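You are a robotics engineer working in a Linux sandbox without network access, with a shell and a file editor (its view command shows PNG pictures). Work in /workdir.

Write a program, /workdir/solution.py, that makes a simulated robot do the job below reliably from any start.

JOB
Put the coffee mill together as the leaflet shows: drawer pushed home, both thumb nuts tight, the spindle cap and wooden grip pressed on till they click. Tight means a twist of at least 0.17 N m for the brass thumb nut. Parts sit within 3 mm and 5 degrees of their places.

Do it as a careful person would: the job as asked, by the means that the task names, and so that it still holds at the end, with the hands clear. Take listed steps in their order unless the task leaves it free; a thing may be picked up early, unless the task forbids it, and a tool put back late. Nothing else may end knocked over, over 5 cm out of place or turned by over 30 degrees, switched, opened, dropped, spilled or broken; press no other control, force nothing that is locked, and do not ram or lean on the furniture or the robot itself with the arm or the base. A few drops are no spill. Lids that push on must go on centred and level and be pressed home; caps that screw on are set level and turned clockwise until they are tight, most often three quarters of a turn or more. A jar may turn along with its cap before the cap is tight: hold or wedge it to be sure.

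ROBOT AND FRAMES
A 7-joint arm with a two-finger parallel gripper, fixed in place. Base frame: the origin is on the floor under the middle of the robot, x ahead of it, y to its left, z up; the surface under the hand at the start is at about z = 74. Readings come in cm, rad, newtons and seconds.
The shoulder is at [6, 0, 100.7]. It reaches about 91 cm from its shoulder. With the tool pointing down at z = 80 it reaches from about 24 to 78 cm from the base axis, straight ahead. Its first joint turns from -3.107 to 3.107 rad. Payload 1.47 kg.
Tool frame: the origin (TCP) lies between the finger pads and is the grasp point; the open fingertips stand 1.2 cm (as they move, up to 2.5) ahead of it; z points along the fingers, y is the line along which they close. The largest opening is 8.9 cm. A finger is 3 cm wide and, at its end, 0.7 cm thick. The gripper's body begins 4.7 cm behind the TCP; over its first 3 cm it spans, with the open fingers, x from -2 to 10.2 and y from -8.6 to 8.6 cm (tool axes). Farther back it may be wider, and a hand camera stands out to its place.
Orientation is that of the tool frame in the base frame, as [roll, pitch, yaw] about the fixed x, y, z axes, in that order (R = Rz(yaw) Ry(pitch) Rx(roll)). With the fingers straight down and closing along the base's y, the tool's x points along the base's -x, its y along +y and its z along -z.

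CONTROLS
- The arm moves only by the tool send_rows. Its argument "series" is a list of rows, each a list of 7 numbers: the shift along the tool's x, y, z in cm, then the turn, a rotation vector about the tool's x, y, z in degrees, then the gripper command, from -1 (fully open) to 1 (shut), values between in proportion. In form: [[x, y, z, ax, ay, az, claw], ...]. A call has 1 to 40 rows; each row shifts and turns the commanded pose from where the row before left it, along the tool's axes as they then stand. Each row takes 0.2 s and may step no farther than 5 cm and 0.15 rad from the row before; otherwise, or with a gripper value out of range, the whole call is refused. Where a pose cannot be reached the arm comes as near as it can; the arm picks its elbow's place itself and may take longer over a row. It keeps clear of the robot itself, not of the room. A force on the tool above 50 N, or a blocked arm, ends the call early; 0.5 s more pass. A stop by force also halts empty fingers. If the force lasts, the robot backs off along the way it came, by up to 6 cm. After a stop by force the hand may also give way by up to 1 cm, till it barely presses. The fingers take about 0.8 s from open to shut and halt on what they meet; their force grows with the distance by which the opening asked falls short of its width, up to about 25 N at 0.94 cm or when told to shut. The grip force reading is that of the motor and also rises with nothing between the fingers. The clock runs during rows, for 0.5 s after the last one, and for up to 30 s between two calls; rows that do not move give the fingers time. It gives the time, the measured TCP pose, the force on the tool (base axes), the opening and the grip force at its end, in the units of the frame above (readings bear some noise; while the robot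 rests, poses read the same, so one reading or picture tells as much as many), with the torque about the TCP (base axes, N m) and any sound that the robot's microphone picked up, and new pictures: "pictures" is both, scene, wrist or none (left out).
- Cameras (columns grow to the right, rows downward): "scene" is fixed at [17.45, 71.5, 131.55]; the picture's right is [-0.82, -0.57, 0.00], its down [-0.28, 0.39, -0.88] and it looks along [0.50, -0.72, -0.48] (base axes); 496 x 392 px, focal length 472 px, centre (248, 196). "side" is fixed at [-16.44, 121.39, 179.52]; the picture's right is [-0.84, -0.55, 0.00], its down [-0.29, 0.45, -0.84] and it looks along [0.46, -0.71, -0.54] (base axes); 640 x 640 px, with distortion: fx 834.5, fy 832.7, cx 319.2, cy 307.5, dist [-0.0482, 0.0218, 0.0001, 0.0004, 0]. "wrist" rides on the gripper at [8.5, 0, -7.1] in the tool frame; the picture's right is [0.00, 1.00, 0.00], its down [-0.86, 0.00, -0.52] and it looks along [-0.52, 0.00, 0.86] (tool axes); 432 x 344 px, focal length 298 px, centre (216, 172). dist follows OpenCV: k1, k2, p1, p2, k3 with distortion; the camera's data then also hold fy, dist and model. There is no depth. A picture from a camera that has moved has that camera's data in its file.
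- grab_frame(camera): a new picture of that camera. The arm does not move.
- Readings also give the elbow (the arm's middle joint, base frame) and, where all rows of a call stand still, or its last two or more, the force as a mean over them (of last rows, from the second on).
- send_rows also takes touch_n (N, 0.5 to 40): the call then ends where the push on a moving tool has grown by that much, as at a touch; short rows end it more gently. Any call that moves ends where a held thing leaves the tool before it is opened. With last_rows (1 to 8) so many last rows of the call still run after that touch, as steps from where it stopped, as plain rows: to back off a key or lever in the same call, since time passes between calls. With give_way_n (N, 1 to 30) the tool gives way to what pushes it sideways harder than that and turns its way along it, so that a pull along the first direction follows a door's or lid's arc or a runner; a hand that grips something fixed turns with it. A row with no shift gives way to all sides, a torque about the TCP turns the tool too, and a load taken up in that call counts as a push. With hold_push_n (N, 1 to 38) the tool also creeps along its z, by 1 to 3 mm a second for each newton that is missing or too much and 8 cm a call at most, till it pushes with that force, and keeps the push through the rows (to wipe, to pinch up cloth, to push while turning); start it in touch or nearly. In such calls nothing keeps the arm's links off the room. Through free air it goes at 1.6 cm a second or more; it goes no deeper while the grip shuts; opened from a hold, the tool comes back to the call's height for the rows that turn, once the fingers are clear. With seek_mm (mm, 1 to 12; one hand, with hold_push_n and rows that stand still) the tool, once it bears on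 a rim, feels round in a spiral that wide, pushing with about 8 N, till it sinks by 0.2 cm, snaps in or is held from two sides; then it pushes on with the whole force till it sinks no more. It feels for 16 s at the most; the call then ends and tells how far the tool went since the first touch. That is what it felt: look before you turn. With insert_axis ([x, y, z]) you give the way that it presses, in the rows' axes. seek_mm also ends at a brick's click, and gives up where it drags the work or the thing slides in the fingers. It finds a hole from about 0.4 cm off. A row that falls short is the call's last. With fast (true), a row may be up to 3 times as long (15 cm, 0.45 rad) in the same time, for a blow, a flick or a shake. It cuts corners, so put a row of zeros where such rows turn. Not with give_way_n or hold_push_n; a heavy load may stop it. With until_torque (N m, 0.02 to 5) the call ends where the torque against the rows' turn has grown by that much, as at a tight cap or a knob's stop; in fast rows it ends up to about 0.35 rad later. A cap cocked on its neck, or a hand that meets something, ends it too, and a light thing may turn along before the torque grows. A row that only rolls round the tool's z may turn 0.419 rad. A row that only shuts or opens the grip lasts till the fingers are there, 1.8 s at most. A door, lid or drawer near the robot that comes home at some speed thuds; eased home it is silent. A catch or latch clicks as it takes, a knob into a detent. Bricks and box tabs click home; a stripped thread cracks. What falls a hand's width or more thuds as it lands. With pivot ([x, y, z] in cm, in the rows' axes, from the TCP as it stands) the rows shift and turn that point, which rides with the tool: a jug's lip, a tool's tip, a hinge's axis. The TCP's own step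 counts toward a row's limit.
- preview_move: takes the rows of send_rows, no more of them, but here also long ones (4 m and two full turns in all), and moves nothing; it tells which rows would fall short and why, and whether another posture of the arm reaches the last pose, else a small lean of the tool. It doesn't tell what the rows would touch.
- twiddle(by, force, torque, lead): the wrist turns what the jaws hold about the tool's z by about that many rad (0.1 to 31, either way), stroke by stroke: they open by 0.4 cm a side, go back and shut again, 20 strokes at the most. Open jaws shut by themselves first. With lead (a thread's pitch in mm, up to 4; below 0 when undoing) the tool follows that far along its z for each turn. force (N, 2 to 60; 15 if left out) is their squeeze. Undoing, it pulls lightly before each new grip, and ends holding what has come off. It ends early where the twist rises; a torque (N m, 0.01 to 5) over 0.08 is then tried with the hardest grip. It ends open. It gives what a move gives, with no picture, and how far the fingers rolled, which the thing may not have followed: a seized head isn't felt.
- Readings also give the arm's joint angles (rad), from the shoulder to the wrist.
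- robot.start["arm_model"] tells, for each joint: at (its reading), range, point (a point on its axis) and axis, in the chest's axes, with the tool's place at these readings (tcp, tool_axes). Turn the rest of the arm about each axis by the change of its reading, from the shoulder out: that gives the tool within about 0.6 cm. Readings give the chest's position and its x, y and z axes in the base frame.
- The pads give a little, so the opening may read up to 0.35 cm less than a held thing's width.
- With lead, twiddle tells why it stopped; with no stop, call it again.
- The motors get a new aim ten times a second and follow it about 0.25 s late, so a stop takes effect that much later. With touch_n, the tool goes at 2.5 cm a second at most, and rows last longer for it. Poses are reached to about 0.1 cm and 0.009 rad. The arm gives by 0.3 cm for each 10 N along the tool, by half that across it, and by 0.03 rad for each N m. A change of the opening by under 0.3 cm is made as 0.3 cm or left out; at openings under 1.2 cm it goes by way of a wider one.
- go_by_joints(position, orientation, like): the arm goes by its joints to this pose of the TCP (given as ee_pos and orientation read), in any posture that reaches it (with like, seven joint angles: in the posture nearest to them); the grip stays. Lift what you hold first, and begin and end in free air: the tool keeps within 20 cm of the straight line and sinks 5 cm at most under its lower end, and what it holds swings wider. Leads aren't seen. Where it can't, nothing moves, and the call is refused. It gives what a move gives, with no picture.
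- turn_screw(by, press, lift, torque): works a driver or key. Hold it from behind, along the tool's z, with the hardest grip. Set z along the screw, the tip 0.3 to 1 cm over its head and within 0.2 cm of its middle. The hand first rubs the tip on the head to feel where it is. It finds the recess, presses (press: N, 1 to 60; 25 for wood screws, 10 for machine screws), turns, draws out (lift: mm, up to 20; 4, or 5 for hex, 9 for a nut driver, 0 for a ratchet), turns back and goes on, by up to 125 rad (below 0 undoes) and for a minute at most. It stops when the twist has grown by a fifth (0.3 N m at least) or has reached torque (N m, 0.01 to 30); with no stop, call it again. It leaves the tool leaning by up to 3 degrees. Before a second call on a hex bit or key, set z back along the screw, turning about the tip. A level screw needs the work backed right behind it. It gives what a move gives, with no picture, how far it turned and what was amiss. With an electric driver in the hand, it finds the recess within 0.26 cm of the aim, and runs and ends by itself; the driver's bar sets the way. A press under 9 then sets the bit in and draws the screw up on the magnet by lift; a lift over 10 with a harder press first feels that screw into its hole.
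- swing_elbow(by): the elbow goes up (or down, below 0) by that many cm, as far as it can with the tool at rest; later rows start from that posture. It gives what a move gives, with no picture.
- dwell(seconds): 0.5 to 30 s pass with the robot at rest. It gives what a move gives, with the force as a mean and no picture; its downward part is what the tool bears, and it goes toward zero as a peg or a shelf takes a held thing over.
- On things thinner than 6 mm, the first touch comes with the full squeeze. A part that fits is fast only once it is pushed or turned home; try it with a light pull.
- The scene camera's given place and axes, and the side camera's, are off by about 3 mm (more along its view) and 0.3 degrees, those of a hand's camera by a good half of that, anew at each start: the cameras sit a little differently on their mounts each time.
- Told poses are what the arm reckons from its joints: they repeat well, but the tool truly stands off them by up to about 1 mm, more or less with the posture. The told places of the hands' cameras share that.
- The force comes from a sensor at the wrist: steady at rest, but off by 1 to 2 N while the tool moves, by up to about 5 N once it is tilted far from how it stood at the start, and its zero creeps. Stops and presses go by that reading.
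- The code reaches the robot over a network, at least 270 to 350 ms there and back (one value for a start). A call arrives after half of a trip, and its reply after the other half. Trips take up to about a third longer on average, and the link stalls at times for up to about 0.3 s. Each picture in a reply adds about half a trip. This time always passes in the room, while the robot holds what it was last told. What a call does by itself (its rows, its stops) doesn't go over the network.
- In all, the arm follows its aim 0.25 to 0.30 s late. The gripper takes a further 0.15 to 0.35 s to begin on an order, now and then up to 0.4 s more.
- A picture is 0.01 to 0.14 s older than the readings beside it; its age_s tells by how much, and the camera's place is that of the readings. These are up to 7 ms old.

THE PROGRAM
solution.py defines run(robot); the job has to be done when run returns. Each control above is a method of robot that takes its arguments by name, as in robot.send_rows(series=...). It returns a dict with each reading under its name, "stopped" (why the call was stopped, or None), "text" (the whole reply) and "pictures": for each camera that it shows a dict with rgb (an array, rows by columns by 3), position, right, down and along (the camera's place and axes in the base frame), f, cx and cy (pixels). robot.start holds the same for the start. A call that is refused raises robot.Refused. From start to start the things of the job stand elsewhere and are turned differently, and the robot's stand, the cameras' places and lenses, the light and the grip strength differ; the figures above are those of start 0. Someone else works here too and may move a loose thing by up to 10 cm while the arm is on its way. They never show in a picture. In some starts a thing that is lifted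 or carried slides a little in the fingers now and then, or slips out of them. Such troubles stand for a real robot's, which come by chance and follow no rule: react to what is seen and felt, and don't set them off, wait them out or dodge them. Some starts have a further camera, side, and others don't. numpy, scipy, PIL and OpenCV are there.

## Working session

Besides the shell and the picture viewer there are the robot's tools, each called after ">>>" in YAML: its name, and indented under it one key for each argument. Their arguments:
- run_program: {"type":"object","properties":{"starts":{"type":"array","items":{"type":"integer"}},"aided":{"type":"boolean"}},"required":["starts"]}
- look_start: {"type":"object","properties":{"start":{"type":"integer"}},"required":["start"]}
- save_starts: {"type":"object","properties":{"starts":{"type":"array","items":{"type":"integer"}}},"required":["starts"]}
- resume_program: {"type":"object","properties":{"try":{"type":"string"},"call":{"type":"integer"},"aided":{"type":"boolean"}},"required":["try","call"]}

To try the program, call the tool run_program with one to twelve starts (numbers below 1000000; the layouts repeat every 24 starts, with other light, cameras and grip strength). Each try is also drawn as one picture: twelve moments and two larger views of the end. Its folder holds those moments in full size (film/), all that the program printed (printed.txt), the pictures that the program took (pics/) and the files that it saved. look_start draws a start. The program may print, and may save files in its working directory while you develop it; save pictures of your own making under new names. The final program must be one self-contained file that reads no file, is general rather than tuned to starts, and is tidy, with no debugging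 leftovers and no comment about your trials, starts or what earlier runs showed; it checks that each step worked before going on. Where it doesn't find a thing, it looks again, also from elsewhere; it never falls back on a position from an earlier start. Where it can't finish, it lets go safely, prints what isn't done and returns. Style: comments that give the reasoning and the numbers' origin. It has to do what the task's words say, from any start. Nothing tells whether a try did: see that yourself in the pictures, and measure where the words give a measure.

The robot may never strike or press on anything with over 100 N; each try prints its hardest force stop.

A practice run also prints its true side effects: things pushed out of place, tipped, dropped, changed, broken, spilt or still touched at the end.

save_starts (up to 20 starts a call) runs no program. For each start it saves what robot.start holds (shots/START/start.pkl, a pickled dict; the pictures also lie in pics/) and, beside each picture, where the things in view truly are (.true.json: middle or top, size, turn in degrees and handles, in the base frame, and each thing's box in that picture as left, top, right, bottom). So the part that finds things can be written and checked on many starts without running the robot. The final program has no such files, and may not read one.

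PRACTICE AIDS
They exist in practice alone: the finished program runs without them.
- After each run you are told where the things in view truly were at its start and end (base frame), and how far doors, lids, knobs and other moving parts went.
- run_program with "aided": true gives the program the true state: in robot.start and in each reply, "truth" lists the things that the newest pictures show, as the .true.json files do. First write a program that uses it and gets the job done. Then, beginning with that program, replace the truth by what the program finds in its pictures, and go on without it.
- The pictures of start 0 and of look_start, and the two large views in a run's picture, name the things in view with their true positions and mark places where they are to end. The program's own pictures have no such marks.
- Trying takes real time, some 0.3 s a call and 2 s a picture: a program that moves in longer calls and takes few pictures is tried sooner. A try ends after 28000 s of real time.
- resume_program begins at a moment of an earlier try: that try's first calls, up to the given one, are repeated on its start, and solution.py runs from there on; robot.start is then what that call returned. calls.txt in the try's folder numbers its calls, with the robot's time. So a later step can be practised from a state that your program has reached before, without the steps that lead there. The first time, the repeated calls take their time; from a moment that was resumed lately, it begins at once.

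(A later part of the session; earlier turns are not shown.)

```bash
cd /workdir; wc -l src/*
```

```text
    90 src/a_base.py
   141 src/b_arm.py
   245 src/c_shapes.py
   296 src/d_view.py
   289 src/e_find.py
   233 src/f_plan.py
    75 src/g_parts.py
   231 src/h_scout.py
   237 src/i_handle.py
   314 src/j_job.py
  2151 total
```

```bash
cd /workdir; cat src/j_job.py
```

```text
# ---------------------------------------------------------------- the job

# Where to try when a part misses an opening: the openings catch it from about 0.15 cm off.
PECKS = np.array([(0, 0, 0)] * 2 + [radius * turn(Z, angle)[:3, 0] for radius, angles in (
    (0.16, (0, 180, 60, 240, 120, 300)), (0.32, (0, 180, 45, 225, 135, 315, 90, 270))) for angle in angles])
# How far mounted parts can stray, as `doubt` of a fit: the spindle leans on its foot, and the crank sags.
PLAY = {"spindle": (0.06, 0.06, 0.001, 3, 3, 0.001), "crank": (0.15, 0.15, 0.15, 3, 3, 5)}
SLIDING = (0.15, 0.15, 0.001, 0.001, 0.001, 0.001)
SEATED = 0.22                   # the task allows 0.3 cm


class Job(Handler):
    """The steps of the leaflet."""

    def mounted(self, name):
        return next(part for part in self.parts if part.name == name and part.seat is not None)

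    def frame(self, guide):
        """The mill's frame as it would be if a mounted part sat exactly in its seat."""
        return self.mill.pose if guide == "mill" else self.mounted(guide).pose @ inverse(self.mounted(guide).seat)

    def refit_guide(self, guide, views):
        """Fit the mill, and the part on it that the next one has to fit, if enough of that shows."""
        if not self.refit_mill(views):
            raise Trouble("the mill is not where it was")
        if guide == "mill":
            return
        part = self.mounted(guide)
        others, starts = self.things(part) + [self.held] * bool(self.held), [part.pose]
        if guide == "spindle":
            if sum(len(view.outline(Thing(SPINDLE_END, part.pose), others)) for view in views) < 40:
                return
            end = self.mill.pose @ part.seat    # till the bush is on, its end can be 1.5 cm to any side
            x, y, _ = (inverse(end) @ best_shift(SPINDLE_END, end, views, lattice(1.7, 0.08))[1])[:3, 3] / 12
            starts.append(end @ nudge(np.array([0, 0, 0, -y, x, 0])))
        guesses = [Thing(part.shape, start) for start in starts]
        scores = [fit(guess, views, others, PLAY.get(guide, SLIDING), self.mill.pose, (4, 2.5, 2, 1.5), pivot=np.zeros(3))
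                  for guess in guesses]
        if max(scores) > 0.33:
            part.pose = guesses[np.argmax(scores - 0.1 * np.arange(len(scores)))].pose
        LOG("guide", guide, np.round(scores, 2), (inverse(self.mill.pose) @ part.pose @ inverse(part.seat) @ shift(z=19))[:3, 3], np.degrees(rotation_vector(inverse(self.mill.pose) @ self.frame(guide))))  #D

    def work(self, poses, force=3.0):
        """Move the held part through poses while it is pressed lightly down."""
        self.move(*poses, step=0.1, degrees=2, hold_push_n=force, insert_axis=(-self.arm.aim[2, :3]).tolist())

    def lower(self, step, goal):
        """Bring the held part down through its gates.  Part and gate are fitted in the same picture,
        so the errors of the camera and of the arm drop out."""
        arm, part = self.arm, self.held
        goal = inverse(self.mill.pose) @ goal
        middle = carry(goal, part.shape.middle)[2]
        floor = step.seat[2, 3] + middle - carry(step.seat, part.shape.middle)[2]

        def tool_at(gate, height, peck=PECKS[0]):
            frame, aside = self.frame(gate.guide), gate.aside * step.seat[:3, 1] + (height - floor) * Z
            if gate.guide == "spindle":     # the part follows its lean, but stays level
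                frame = raised(self.mill.pose, carry(frame, height * Z) - carry(self.mill.pose, height * Z))
            return shift(*peck) @ frame @ shift(*aside) @ goal @ inverse(self.hold)

        def foot(gate):
            frame = self.mill.pose if gate.guide == "spindle" else self.frame(gate.guide)
            return carry(inverse(frame), part.middle)[2] - middle + floor

        def sight(gate, known_height=False):
            view = self.look()
            self.gauge(view, np.cross(view.tool[:3, 1], Z) if known_height else Z)
            self.refit_guide(gate.guide, [view])
            SHOW("sight_" + part.name, [view], [part, self.mill] + [p for p in self.parts if p.seat is not None and p.name == gate.guide], self.things() + [part], True)  #D
            if Planner(arm, self.things()).crowding(tool_at(gate, floor + 0.4)[None, None], self.grasp.width)[0] > 99:
                raise Trouble(f"the {part.name} has slid too far in the fingers")

        self.travel(tool_at(step.gates[0], step.gates[0].height + 2.2))
        for gate, below in zip(step.gates, [gate.height + 0.6 for gate in step.gates[1:]] + [floor]):
            inside = max(gate.height - 0.4, floor + 0.17)
            for number, peck in enumerate(PECKS):
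                if number % 7 == 1:     # resting on the gate tells how deep the part sits in the fingers
                    error = foot(gate) - gate.height
                    self.hold = inverse(arm.pose) @ raised(part.pose, -error * (abs(error) < 0.35) * Z)
                    self.move(raised(arm.aim, (2.2 if gate == step.gates[0] else 0.6) * Z), step=0.5)
                elif number:
                    self.move(raised(arm.aim, 0.4 * Z), step=0.3)
                if not number or number % 7 == 1:
                    sight(gate, number > 0 and abs(error) < 0.35)
                if self.push(tool_at(gate, gate.height + 0.4, peck), 0.4):
                    self.push(tool_at(gate, max(gate.height - 0.7, floor - 0.3), peck))
                LOG("gate", gate.height, number, round(foot(gate), 2), arm.force, (inverse(self.frame(gate.guide) @ step.seat) @ part.pose)[:2, 3])  #D
                if foot(gate) < inside:
                    break
            else:
                raise Trouble(f"the {part.name} does not go into its place")
            if below < foot(gate) - 0.6:
                self.push(tool_at(gate, below + 0.4, peck), 0.3)
            if foot(gate) > below - 0.1:
                self.push(tool_at(gate, below - 0.35 * (below == floor), peck))
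            for radius in (0.12, 0.22):
                LOG("stall?", round(foot(gate), 2), below, arm.force)  #D
                if foot(gate) < below + 0.17:
                    break
                self.joggle(radius)
                self.push(tool_at(gate, below - 0.35 * (below == floor)))
        LOG("lowered", round(foot(gate), 2), floor, arm.force)  #D

    def joggle(self, radius):
        """Free a part that hangs on an edge: circle it, or twist the crank till its hexagon meets the spindle's."""
        start = self.arm.aim
        if self.held.name == "crank":
            self.work([turn(Z, angle, self.held.pose[:3, 3]) @ start for angle in (16, -16, 0)], 4)
            self.work([turn(Z, angle, self.held.pose[:3, 3]) @ self.arm.aim for angle in (28, 0)], 4)
        else:
            self.work([raised(start, radius * turn(Z, angle)[:3, 0]) for angle in range(0, 720, 45)] + [start])

    def slide_in(self, step):
        """Set the drawer's far end on the mill's foot, which leads into the opening, and slide it in."""
        def tool_at(out, up, nose, aside=0.0):
            return (self.mill.pose @ step.seat @ shift(aside, -out, up)
                    @ turn(X, -nose, DRAWER.bounds[1]) @ inverse(self.hold))

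        self.travel(tool_at(12.1, 2.5, 2))
        self.gauge(self.look())
        self.push(tool_at(12.1, 0.6, 2), 0.4)
        for up, aside in itertools.product((-0.08, 0.12), (0, 0.2, -0.2, 0.4, -0.4)):
            self.move(tool_at(11.9, up, 2, aside), step=0.2)
            entered = self.push(tool_at(10.3, up, 1.5, aside), 0.12, 5)
            LOG("drawer", up, aside, entered, carry(inverse(self.mill.pose), self.held.pose[:3, 3]), self.arm.force)  #D
            if entered:
                self.push(tool_at(DRAWER_OUT, 0.05, 0.3, aside / 2), 0.3, 6)
                LOG("drawer", carry(inverse(self.mill.pose), self.held.pose[:3, 3]), self.arm.force)  #D
                if carry(inverse(self.mill.pose @ step.seat), self.held.pose[:3, 3])[1] > -DRAWER_OUT - 1:
                    return
        self.move(tool_at(12.1, 0.1, 2), tool_at(12.1, 3, 2), step=0.5)
        raise Trouble("the drawer does not go into its opening")

    def push_drawer(self, part, step):
        """Ease the drawer home with the edge of the shut fingers on its knob."""
        def tool_at(out):
            return (self.mill.pose @ step.seat @ shift(0, -4.7 - out, 1.75 + finger_reach(0)) @ hand_down(90))

        out = length(part.pose[:3, 3] - (self.mill.pose @ step.seat)[:3, 3])
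        self.arm.grip(0)
        self.travel(backed(tool_at(out + 1), HOVER))
        if self.push(tool_at(out + 1), 0.5):
            self.push(tool_at(0.8), 0.3, 8)
            self.push(tool_at(-0.5), 0.08, 8)   # the mill itself slides at about 14 N
            LOG("pushed", (inverse(tool_at(0)) @ self.arm.pose)[:3, 3], self.arm.force)  #D
        self.move(self.arm.aim @ shift(-1))
        self.move(backed(self.arm.aim, HOVER + 2))

    def tighten(self, part, step):
        """Run the nut down its stud in strokes of the wrist; the thread advances about 0.1 cm a turn."""
        arm, stud = self.arm, carry(self.mill.pose, step.seat[:3, 3])
        bearing = heading(stud - arm.shoulder)

        def tool_at(tips):
            return shift(*stud[:2], tips + finger_reach(2.4)) @ hand_down(bearing + 150)

        def spin(sense, **options):
            return arm.glide(*(arm.aim @ turn(Z, sense * angle) for angle in (100, 200, 300)), degrees=20, **options)

        tips = max(part.pose[2, 3] + 0.1, stud[2] + 0.35)   # they stay clear of the bridge
        arm.grip(3.6)
        self.travel(backed(tool_at(tips), HOVER))
        self.refit_guide("mill", [self.look()])
        stud = carry(self.mill.pose, step.seat[:3, 3])
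        if not self.push(tool_at(tips), 0.3):
            self.move(backed(arm.aim, HOVER))
            raise Trouble("the fingers met something on their way to the nut")
        for stroke in range(14):
            arm.grip(0)
            free = spin(1, until_torque=0.2, **({"hold_push_n": 3} if stroke < 1 else {}))
            LOG("stroke", stroke, free, arm.opening, arm.pose[:3, 3] - stud, arm.force, arm.stopped[:50])  #D
            if not free:
                break
            arm.grip(3.5)
            spin(-1)
            tips = max(tips - 0.09, stud[2] + 0.35)
            arm.glide(tool_at(tips))
        arm.twiddle(by=6, lead=1.0, torque=TIGHT, force=25)
        tight = "rose to the torque" in arm.stopped
        LOG("twiddle", arm.stopped, arm.text[-120:].replace("\n", "|"))  #D
        self.release(3.6)
        if not tight:
            raise Trouble("the nut has not come tight")

    def press(self, part, step):
        """Press on the part's top with the shut fingertips, harder and harder till it clicks."""
        arm, top = self.arm, carry(part.pose, part.shape.bounds[1, 2] * Z)
        tool = shift(*top + finger_reach(0) * Z) @ hand_down(heading(top - arm.shoulder))
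        if "snap" in arm.heard:
            return
        arm.grip(0)
        self.travel(backed(tool, 3))
        self.push(backed(tool, 0.5), 0.4)
        self.push(backed(tool, -0.8))
        for force in (8, 14, 20, 26, 32, 38):
            arm.send([[0, 0, 0, 0, 0, 0, 1]] * 12, hold_push_n=force)
            LOG("press", force, arm.pose[:3, 3] - tool[:3, 3], arm.force, arm.heard)  #D
            if "snap" in arm.heard:
                break
        else:                   # a push fit may need 45 N; plain rows stop by themselves at 50
            arm.send([[0, 0, 0.1, 0, 0, 0, 1]] * 8)
        arm.aim = arm.pose
        self.move(backed(tool, 0.5), step=0.3)
        self.move(backed(tool, 4))
        if "snap" not in arm.heard:
            raise Trouble(f"the {part.name} has not clicked")

    def examine(self, part, step):
        """Look at a part on the mill.  Gives how far short of its seat it is; one that is out of line counts as loose."""
        guide = step.gates[-1].guide if step.gates else "mill"
        views = self.look_at(part)
        self.refit_guide("spindle" if guide == "burr" else guide, views)    # the bridge will hide the spindle
        seat, others = self.frame(guide) @ step.seat, self.things(part)
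        way = seat[:3, 2] if step.gates else -seat[:3, 1]
        found = []
        for start in (part.pose, best_shift(part.shape, seat, views, np.arange(-0.2, 9, 0.1)[:, None] * way)[1]):
            guess = Thing(part.shape, start)
            found.append((fit(guess, views, others, (0.4, 0.4, 0.4, 5, 5, 5 if part.spins else 0.001), start), guess.pose))
        worth, part.pose = max(found, key=first)
        error = part.pose[:3, 3] - seat[:3, 3]
        short, aside = error @ way, length(np.cross(error, way))
        askew = max(angle_between(part.pose[:3, k], seat[:3, k]) for k in ((0, 2) if part.name == "lid" else (2,)))
        LOG("examine", part.name, [round(f[0], 2) for f in found], "short %.2f aside %.2f askew %.1f" % (short, aside, askew))  #D
        SHOW("examine_" + part.name, views, [part], others)  #D
        if worth < 0.3 or aside > 0.35 or askew > (10 if "spindle" in (guide, part.name) else 5):
            part.seat = None
            raise Trouble(f"the {part.name} is not in line with its place")
        if part.name not in PLAY:       # the others rest flat, whatever the fit's noise says
            part.pose = raised(seat, part.middle - carry(seat, part.shape.middle))
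        return short

    def mount(self, part, step):
        """Take a loose part and put it on the mill.  If no grasp does for both, it is first moved to a handier spot."""
        views = self.find(part)
        seat = self.mill.pose @ step.seat
        lift = LIFT * Z
        if step.gates:
            if length((part.middle - carry(seat, part.shape.middle))[:2]) < 1.5:    # it hangs above its seat
                lift = max(LIFT, TABLE + step.gates[0].height + 1 - carry(part.pose, part.shape.skin)[:, 2].min()) * Z
            entry = (step.gates[0].height - step.seat[2, 3] + 2.2) * Z
            drops = [(drop, 2 * drop) for drop in sorted({0, step.drop})]
            goals = np.concatenate([part.alike(raised(seat, (step.proud + drop) * Z)) for drop, _ in drops])
            costs = np.repeat([cost for _, cost in drops], len(goals) // len(drops))
        else:
            entry, goals, costs = (DRAWER_OUT - 12) * seat[:3, 1], (seat @ shift(0, -DRAWER_OUT))[None], 0
        planner = Planner(self.arm, [Thing(SPINDLE, self.mill.pose @ thing.seat) if thing.shape is SPINDLE and thing.seat is not None
                                     else thing for thing in self.things(part)])    # a leaning spindle gives way
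        plan = planner.carrying(part, lift, goals, costs, entry)
        LOG("plan", part.name, round(planner.cost, 1), plan and (round(plan[0].cost, 1), round(angle_between((plan[1] @ plan[0].tool)[:3, 2], -Z)), round(angle_between((plan[2] @ plan[0].tool)[:3, 2], -Z))))  #D
        if plan is None:
            return self.set_aside(part, views, lift=lift)
        self.arm.heard = ""
        self.take(part, *plan[:2], views, lift)
        try:
            self.lower(step, plan[2]) if step.gates else self.slide_in(step)
        except Trouble:
            if step.gates and length((self.arm.pose @ self.hold)[:2, 3] - seat[:2, 3]) < 3:     # straight up and off again
                lowest = carry(self.arm.pose @ self.hold, part.shape.skin)[:, 2].min()
                self.push(raised(self.arm.aim, max(0, TABLE + step.gates[0].height + 1.5 - lowest) * Z), 0.4, 12)
            raise
        self.release()
        # From here on its pose is kept close to the seat's, whichever way round it went on.
        part.seat, part.pose = step.seat, raised(seat, part.middle - carry(seat, part.shape.middle))

    def do(self, step):
        """Carry out a step, and look that it has worked."""
        finish = {"drawer": self.push_drawer, "nut": self.tighten, "cap": self.press, "grip": self.press}.get(step.name)
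        seat = carry(self.mill.pose, step.seat[:3, 3])
        part = min((part for part in self.parts if part.name == step.name and part.seat is None),
                   key=lambda part: 999 if part.pose is None else length(part.middle - seat))
        for _ in range(10):
            try:
                if part.seat is None:
                    self.mount(part, step)
                if part.seat is None:
                    continue
                short = self.examine(part, step)
                if finish and short < step.proud + (0.4 if step.gates else 7):
                    finish(part, step)
                    short = self.examine(part, step)
                if short < SEATED:
                    return
                part.seat = part.seat if step.name == "drawer" else None
                raise Trouble(f"the {part.name} is {short:.1f} cm short of its seat")
            except Trouble as trouble:
                self.recover(trouble)
        raise Trouble(f"the {part.name} did not get into its place")

    def withdraw(self):
        """Leave the hand empty and well above the mill."""
        try:
            if self.held:
                self.put_down()
            self.travel(shift(self.arm.shoulder[0] + 36, 0, 110) @ hand_down())
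        except Trouble as trouble:
            print("The hand stays where it is:", trouble)
        self.arm.grip(WIDEST)


def run(robot):
    job, steps = Job(robot), list(STEPS)
    try:
        job.take_stock()
        job.bring_mill()
        while steps:
            CHECKPOINT(job, steps)  #D
            job.do(steps[0])
            steps.pop(0)
        print("The mill is put together.")
    except Trouble as trouble:
        print(f"Stopped: {trouble}.  Not done:", ", ".join(step.name for step in steps))
    job.withdraw()
```

```bash
cd /workdir; cat src/i_handle.py
```

```text
# ---------------------------------------------------------------- handling things

TOUCH = 4.0                     # N; the force reading wanders by 1 to 2 N while the tool moves
LIFT = 3.0                      # frees a part from the boards' pegs and from the spindle's holder


class Handler(Scout):
    """Takes parts, sets them down, and shifts the mill."""

    def push(self, goal, step=0.1, force=TOUCH):
        """Move till something is met.  A stop may be mere noise, so a second push has to confirm it."""
        for attempt in range(5):
            start = self.arm.pose
            if self.move(goal, step=step, touch_n=force):
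                return True
            if attempt and length(self.arm.pose[:3, 3] - start[:3, 3]) < 0.08:
                break
            step = min(step, 0.15)
        return length(self.arm.pose[:3, 3] - goal[:3, 3]) < 0.08

    def take(self, part, grasp, start, views, lift):
        """Close the fingers on a part, lift it, and look how it sits in them."""
        arm, part.pose = self.arm, start
        arm.grip(grasp.opening)
        self.travel(backed(start @ grasp.tool, HOVER))
        view, others = self.look(), self.things(part)
        before, seen = score(part, views, others), len(view.outline(part, others)) > 30
        fit(part, views + [view], others, (0.3, 0.3, 0.2, 3, 3, 3 if part.spins else 0.001), start, reaches=(3, 2, 1.5))
        LOG("take", part.name, round(before, 2), round(score(part, [view], others), 2), seen, part.middle - carry(start, part.shape.middle))  #D
        SHOW("take_" + part.name, [view], [part], others)  #D
        if seen and score(part, [view], others) < 0.4 * before:
            raise Trouble(f"the {part.name} is no longer where it was seen")
        tool = part.pose @ grasp.tool
        if not (self.push(backed(tool, 1.2), 0.5) and self.push(tool, 0.2)) and length(arm.pose[:3, 3] - tool[:3, 3]) > 0.25:
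            self.move(backed(arm.aim, HOVER))
            raise Trouble(f"the fingers met something on their way to the {part.name}")
        arm.grip(0)
        LOG("grip", arm.opening, grasp.width, (inverse(tool) @ arm.pose)[:3, 3])  #D
        if abs(arm.opening - grasp.width) > 0.35:
            width = arm.opening
            self.release(max(grasp.opening, width + 0.6))
            raise Trouble(f"the fingers closed to {width:.1f} cm on the {part.name}, not to {grasp.width:.1f}")
        # The pads centre the part between them; along them it stays where it was.
        self.held, self.grasp, part.seat = part, grasp, None
        self.hold = shift(*(inverse(arm.pose) @ tool)[:3, 3] * [1, 0, 1]) @ inverse(grasp.tool)
        if not self.push(raised(arm.aim, lift), 0.5, 12):
            self.release()
            raise Trouble(f"the {part.name} is caught on something")
        view = self.look()      # so far its place is equally unsure in all directions
        self.gauge(view, np.cross(part.middle - view.camera[:3, 3], view.tool[:3, 1]))

    def gauge(self, view, way=Z):
        """Find how the held part sits between the pads.  It can only slide along them and swing round
        the line on which they close.  One picture can't tell a slide along its line of sight, so the
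        `way` in which the part is expected to be off is given; mostly that is the way it would fall."""
        part, tool, others = self.held, view.tool, self.things()
        pinch = carry(self.grasp.tool, (finger_reach(self.grasp.width) - 0.6) * Z)
        fixed, axes = unit(np.cross(tool[:3, 1], way)), np.eye(4)
        axes[:3, :3] = np.transpose([fixed, tool[:3, 1], np.cross(fixed, tool[:3, 1])])

        def refined(pose, slide, swing):
            guess = Thing(part.shape, pose)
            return fit(guess, [view], others, (0.001, 0.1, slide, 1, swing, 1), axes, (3, 2, 1.5), True, pinch), guess.pose

        worth, pose = refined(tool @ self.hold, 0.15, 1.5)
        offsets = lattice(3.5, 0.12, fixed, axes[:3, 2])
        bias = 0.12 * np.sqrt(2 * np.abs(offsets @ fixed) + 0.15 * np.abs(offsets @ axes[:3, 2]))
        found = []
        for swing in range(-60, 61, 4):
            swung = turn(tool[:3, 1], swing, carry(pose, pinch)) @ pose
            scores = view.sweep(part.shape, swung, offsets, True) - bias - 0.001 * abs(swing)
            found.append((scores.max(), shift(*offsets[scores.argmax()]) @ swung))
        slid = max((refined(guess, 0.3, 3) for _, guess in sorted(found, key=first)[-3:]), key=first)
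        if slid[0] > worth + 0.1:
            worth, pose = slid
        change = inverse(tool) @ pose @ inverse(self.hold)  #D
        LOG("gauge", part.name, round(worth, 2), round(slid[0], 2), carry(pose, pinch) - carry(tool @ self.hold, pinch), np.degrees(rotation_vector(change)), self.arm.opening)  #D
        self.hold, part.pose = inverse(tool) @ pose, pose
        SHOW("gauge_" + part.name, [view], [part], others, True)  #D
        return worth

    def release(self, opening=None):
        """Open the fingers and draw them straight back."""
        self.held = None
        self.arm.grip(opening or self.grasp.opening)
        self.move(backed(self.arm.aim, 1.5), step=0.5)
        self.move(backed(self.arm.aim, HOVER - 1.5))

    def rests(self, part, reserved):
        """Poses in which a part could stand or lie on a free spot of the table, each with a cost.
        Upright is best; a part that has to lie is easiest to take with its top toward the robot."""
        spots = np.c_[GRID[::4, ::4].reshape(-1, 2), np.full(GRID[::4, ::4, 0].size, TABLE + 0.5)]
        away = length((spots - self.arm.shoulder)[:, :2])
        spots = spots[(away > 34) & (away < 58) & (spots[:, 0] > 37)]
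        room = clearance(dots(spots)[:, None], self.things(part) + reserved, False, part.shape.radius + 6)
        spot = spots[np.argmax(8 * room - length(spots - part.middle) + 30 * (length((spots - part.middle)[:, :2]) > 4))]
        home = heading(self.arm.shoulder - spot)
        leans = [(Y, 0, 0)] * (part.shape is not SPINDLE) + (
            [(axis, lean, 12 + abs(lean) / 3) for axis in (X, Y) for lean in (-65, -35, 35, 65)] if part.spins
            else [(Y, part.lies, 12)])
        poses, costs = [], []
        for axis, lean, cost in leans:
            for yaw in range(-180, 180, 20) if lean or part.spins else [0]:
                for pose in part.alike(turn(Z, home + yaw) @ turn(axis, lean) @ shift(*-part.shape.middle)):
                    poses.append(shift(*spot[:2], TABLE - carry(pose, part.shape.skin)[:, 2].min()) @ pose)
                    costs.append(cost + (lean and abs(yaw) / 25))
        return np.array(poses), np.array(costs, float)

    def put_down(self, reserved=()):
        """Set the held part down on a free spot."""
        part = self.held
        grasp = Grasp(inverse(self.hold), self.grasp.width, self.grasp.opening)
        poses, costs = self.rests(part, list(reserved))
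        planner = self.planner()
        for drop in (0, 0.4, 1.0, 2.0):     # the fingers may reach lower than the part
            tools = raised(poses, drop * Z) @ grasp.tool
            cost, number = planner.cheapest(grasp, tools, costs + planner.awkwardness(tools), LIFT * Z)
            if np.isfinite(cost):
                break
        else:
            raise Trouble(f"there is no place to put the {part.name} down")
        LOG("put_down", part.name, carry(poses[number], part.shape.middle), round(tilt_of(poses[number])), drop, round(cost, 1))  #D
        self.travel(raised(tools[number], (LIFT + 1) * Z))
        self.gauge(self.look())
        tool = raised(poses[number], drop * Z) @ inverse(self.hold)
        if self.push(raised(tool, 0.7 * Z), 0.4):
            self.push(raised(tool, -0.5 * Z), 0.15)
        self.release()

    def set_aside(self, part, views, reserved=(), lift=LIFT * Z):
        plan = self.planner(part).carrying(part, lift, *self.rests(part, list(reserved)), LIFT * Z, 50)
        if plan is None:
            raise Trouble(f"the fingers can't get at the {part.name}")
        self.take(part, *plan[:2], views, lift)
        self.put_down(reserved)

    def ways_for_mill(self, home, stuck):
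        """The best way to slide the mill home: aside from its neighbours, to a spot where it can
        turn, round, and into place.  Gives the way's poses and the parts that are in it."""
        start = np.r_[self.mill.pose[:2, 3], heading(self.mill.pose[:3, 0])]
        end = np.r_[home[:2, 3], start[2] + wrap(heading(home[:3, 0]) - start[2])]
        corners = np.array([[start, start + aside, [*via, start[2]], [*via, end[2]], end] for aside in lattice(3, 1.5)
                            for via in end[:2] + list(itertools.product((3, 0, -3, -6, -9, -12, -15), (0, -2, 2)))])
        ways = np.concatenate([np.linspace(corners[:, leg], corners[:, leg + 1], count, axis=1)
                               for leg, count in enumerate((3, 8, 13, 6))], 1)
        costs = 0.1 * length(np.diff(corners[..., :2], axis=1)).sum(1)
        cos, sin = np.cos(np.radians(ways[..., 2:])), np.sin(np.radians(ways[..., 2:]))
        blocked = {}
        for thing in self.things(self.mill):
            points = carry(thing.pose, thing.shape.skin)
            points = points[length(points[:, :2] - (start + end)[:2] / 2) < 36]
            if not len(points):
                continue
            x, y = (points[::len(points) // 90 + 1, k] - ways[..., k, None] for k in (0, 1))
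            gaps = np.maximum(np.abs(x * cos + y * sin) - 8.8, np.abs(y * cos - x * sin + 0.25) - 8.0).min(-1)
            if thing in self.parts:     # at the end it must leave the fingers room, and the drawer its lane
                lane = np.maximum(np.abs(x * cos + y * sin) - 8, np.abs(y * cos - x * sin + 16) - 9)[:, -1].min(-1)
                blocked[thing] = (gaps.min(1) < np.minimum(1.0, gaps[:, 0] - 0.15)) | (gaps[:, -1] < 1.8) | (lane < 0)
                costs += blocked[thing] * (40 if thing in stuck else 4)
            else:
                costs += 6 * np.maximum(0, np.minimum(0.8, gaps[:, 0]) - gaps.min(1))
        best = costs.argmin()
        LOG("mill way", corners[best].round(1).tolist(), round(costs[best], 1), [part.name for part in blocked if blocked[part][best]])  #D
        way = [start]
        for corner in corners[best, 1:]:    # the mill twists in the fingers, so it is looked at every 3 cm or 15 degrees
            way += list(np.linspace(way[-1], corner, 1 + int(np.ceil(np.abs((corner - way[-1]) / (3, 3, 15)).max() - 0.1)))[1:])
        return ([shift(x, y, TABLE) @ turn(Z, yaw) for x, y, yaw in way if abs(yaw - start[2]) < 125],
                [part for part in blocked if blocked[part][best]])

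    def drag_mill(self, way):
        """Clamp the wall between the mill's well and its front or back, and slide the mill along."""
        arm, planner = self.arm, self.planner(self.mill)
        clamps = np.array([shift(0, side * 4.2, 10.35) @ hand_down(yaw) for side in (1, -1) for yaw in (0, 180)])
        tools = np.array(way) @ clamps[:, None]
        joints, reached = arm.solve(tools)
        wrist = np.unwrap(joints[:, 6].reshape(len(clamps), -1))
        costs = np.abs(wrist).max(1) + planner.crowding(tools, 5.8) + 10 * ~reached.reshape(len(clamps), -1).all(1)
        clamp = clamps[costs.argmin()]
        arm.grip(5.8)
        self.travel(backed(self.mill.pose @ clamp, HOVER))
        if not (self.refit_mill([self.look()]) and self.push(self.mill.pose @ clamp, 0.4)):
            self.move(backed(arm.aim, HOVER))
            raise Trouble("the fingers did not get into the mill's well")
        arm.grip(0)
        LOG("clamp", arm.opening)  #D
        for goal in way[1:] + way[-1:]:
            grasp = inverse(self.mill.pose) @ arm.aim
            went = arm.glide(goal @ grasp, step=1.0, degrees=5)
            self.place_mill(arm.pose @ inverse(grasp))
            self.mill.pose = shift(*self.mill.pose[:2, 3], TABLE) @ turn(Z, heading(self.mill.pose[:3, 0]))
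            found = self.search_mill([view := self.look()], 1.8, 18)
            if not (found and went) or angle_between((self.mill.pose @ clamp)[:3, 0], arm.pose[:3, 0]) > 23:
                break           # twisted any farther, the wall would lever the fingers open
            SHOW("drag", [view], [self.mill], self.things())  #D
            LOG("drag", self.mill.pose[:2, 3] - goal[:2, 3], round(wrap(heading(self.mill.pose[:3, 0]) - heading(goal[:3, 0]))), "lag", np.degrees(rotation_vector(inverse(self.mill.pose @ clamp) @ arm.pose))[2].round(), arm.opening, arm.force)  #D
        arm.glide(self.mill.pose @ clamp, step=0.5, degrees=5, touch_n=10)      # take the twist out of the grip
        self.release(6.0)

    def bring_mill(self):
        """Slide the mill to where the arm reaches all round it: between the boards,
        50 cm from the shoulder, with the drawer's opening toward the robot."""
        home = shift(self.arm.shoulder[0] + 50, np.mean([board.middle[1] for board in self.boards]), TABLE) @ turn(Z, -90)
        stuck = []
        for _ in range(14):
            try:
                way, blockers = self.ways_for_mill(home, stuck)
                blockers = [part for part in blockers if part not in stuck]
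                if blockers:
                    stuck.append(part := blockers[0])
                    lane = [Thing(DRAWER, home @ shift(0, -y)) for y in (16, 22)]
                    self.set_aside(part, self.find(part), [Thing(MILL, pose) for pose in (*way, home)] + lane)
                    stuck.pop()
                elif length(self.mill.pose[:3, 3] - home[:3, 3]) > 2.2 or angle_between(self.mill.pose[:3, 0], home[:3, 0]) > 8:
                    self.drag_mill(way)
                    self.check_mill()
                    stuck = []
                else:
                    return
            except Trouble as trouble:
                self.recover(trouble)
        raise Trouble("the mill could not be brought within reach")

    def recover(self, trouble):
        """Get back to empty fingers in free air, with the mill's place known."""
        print("Trying again:", trouble)
        LOG("TROUBLE", trouble)  #D
        try:
            if self.held:
                self.put_down()
        except Trouble as again:
            print("Trying again:", again)
            LOG("TROUBLE", again)  #D
            if self.held:
                self.release()
        self.check_mill()
```

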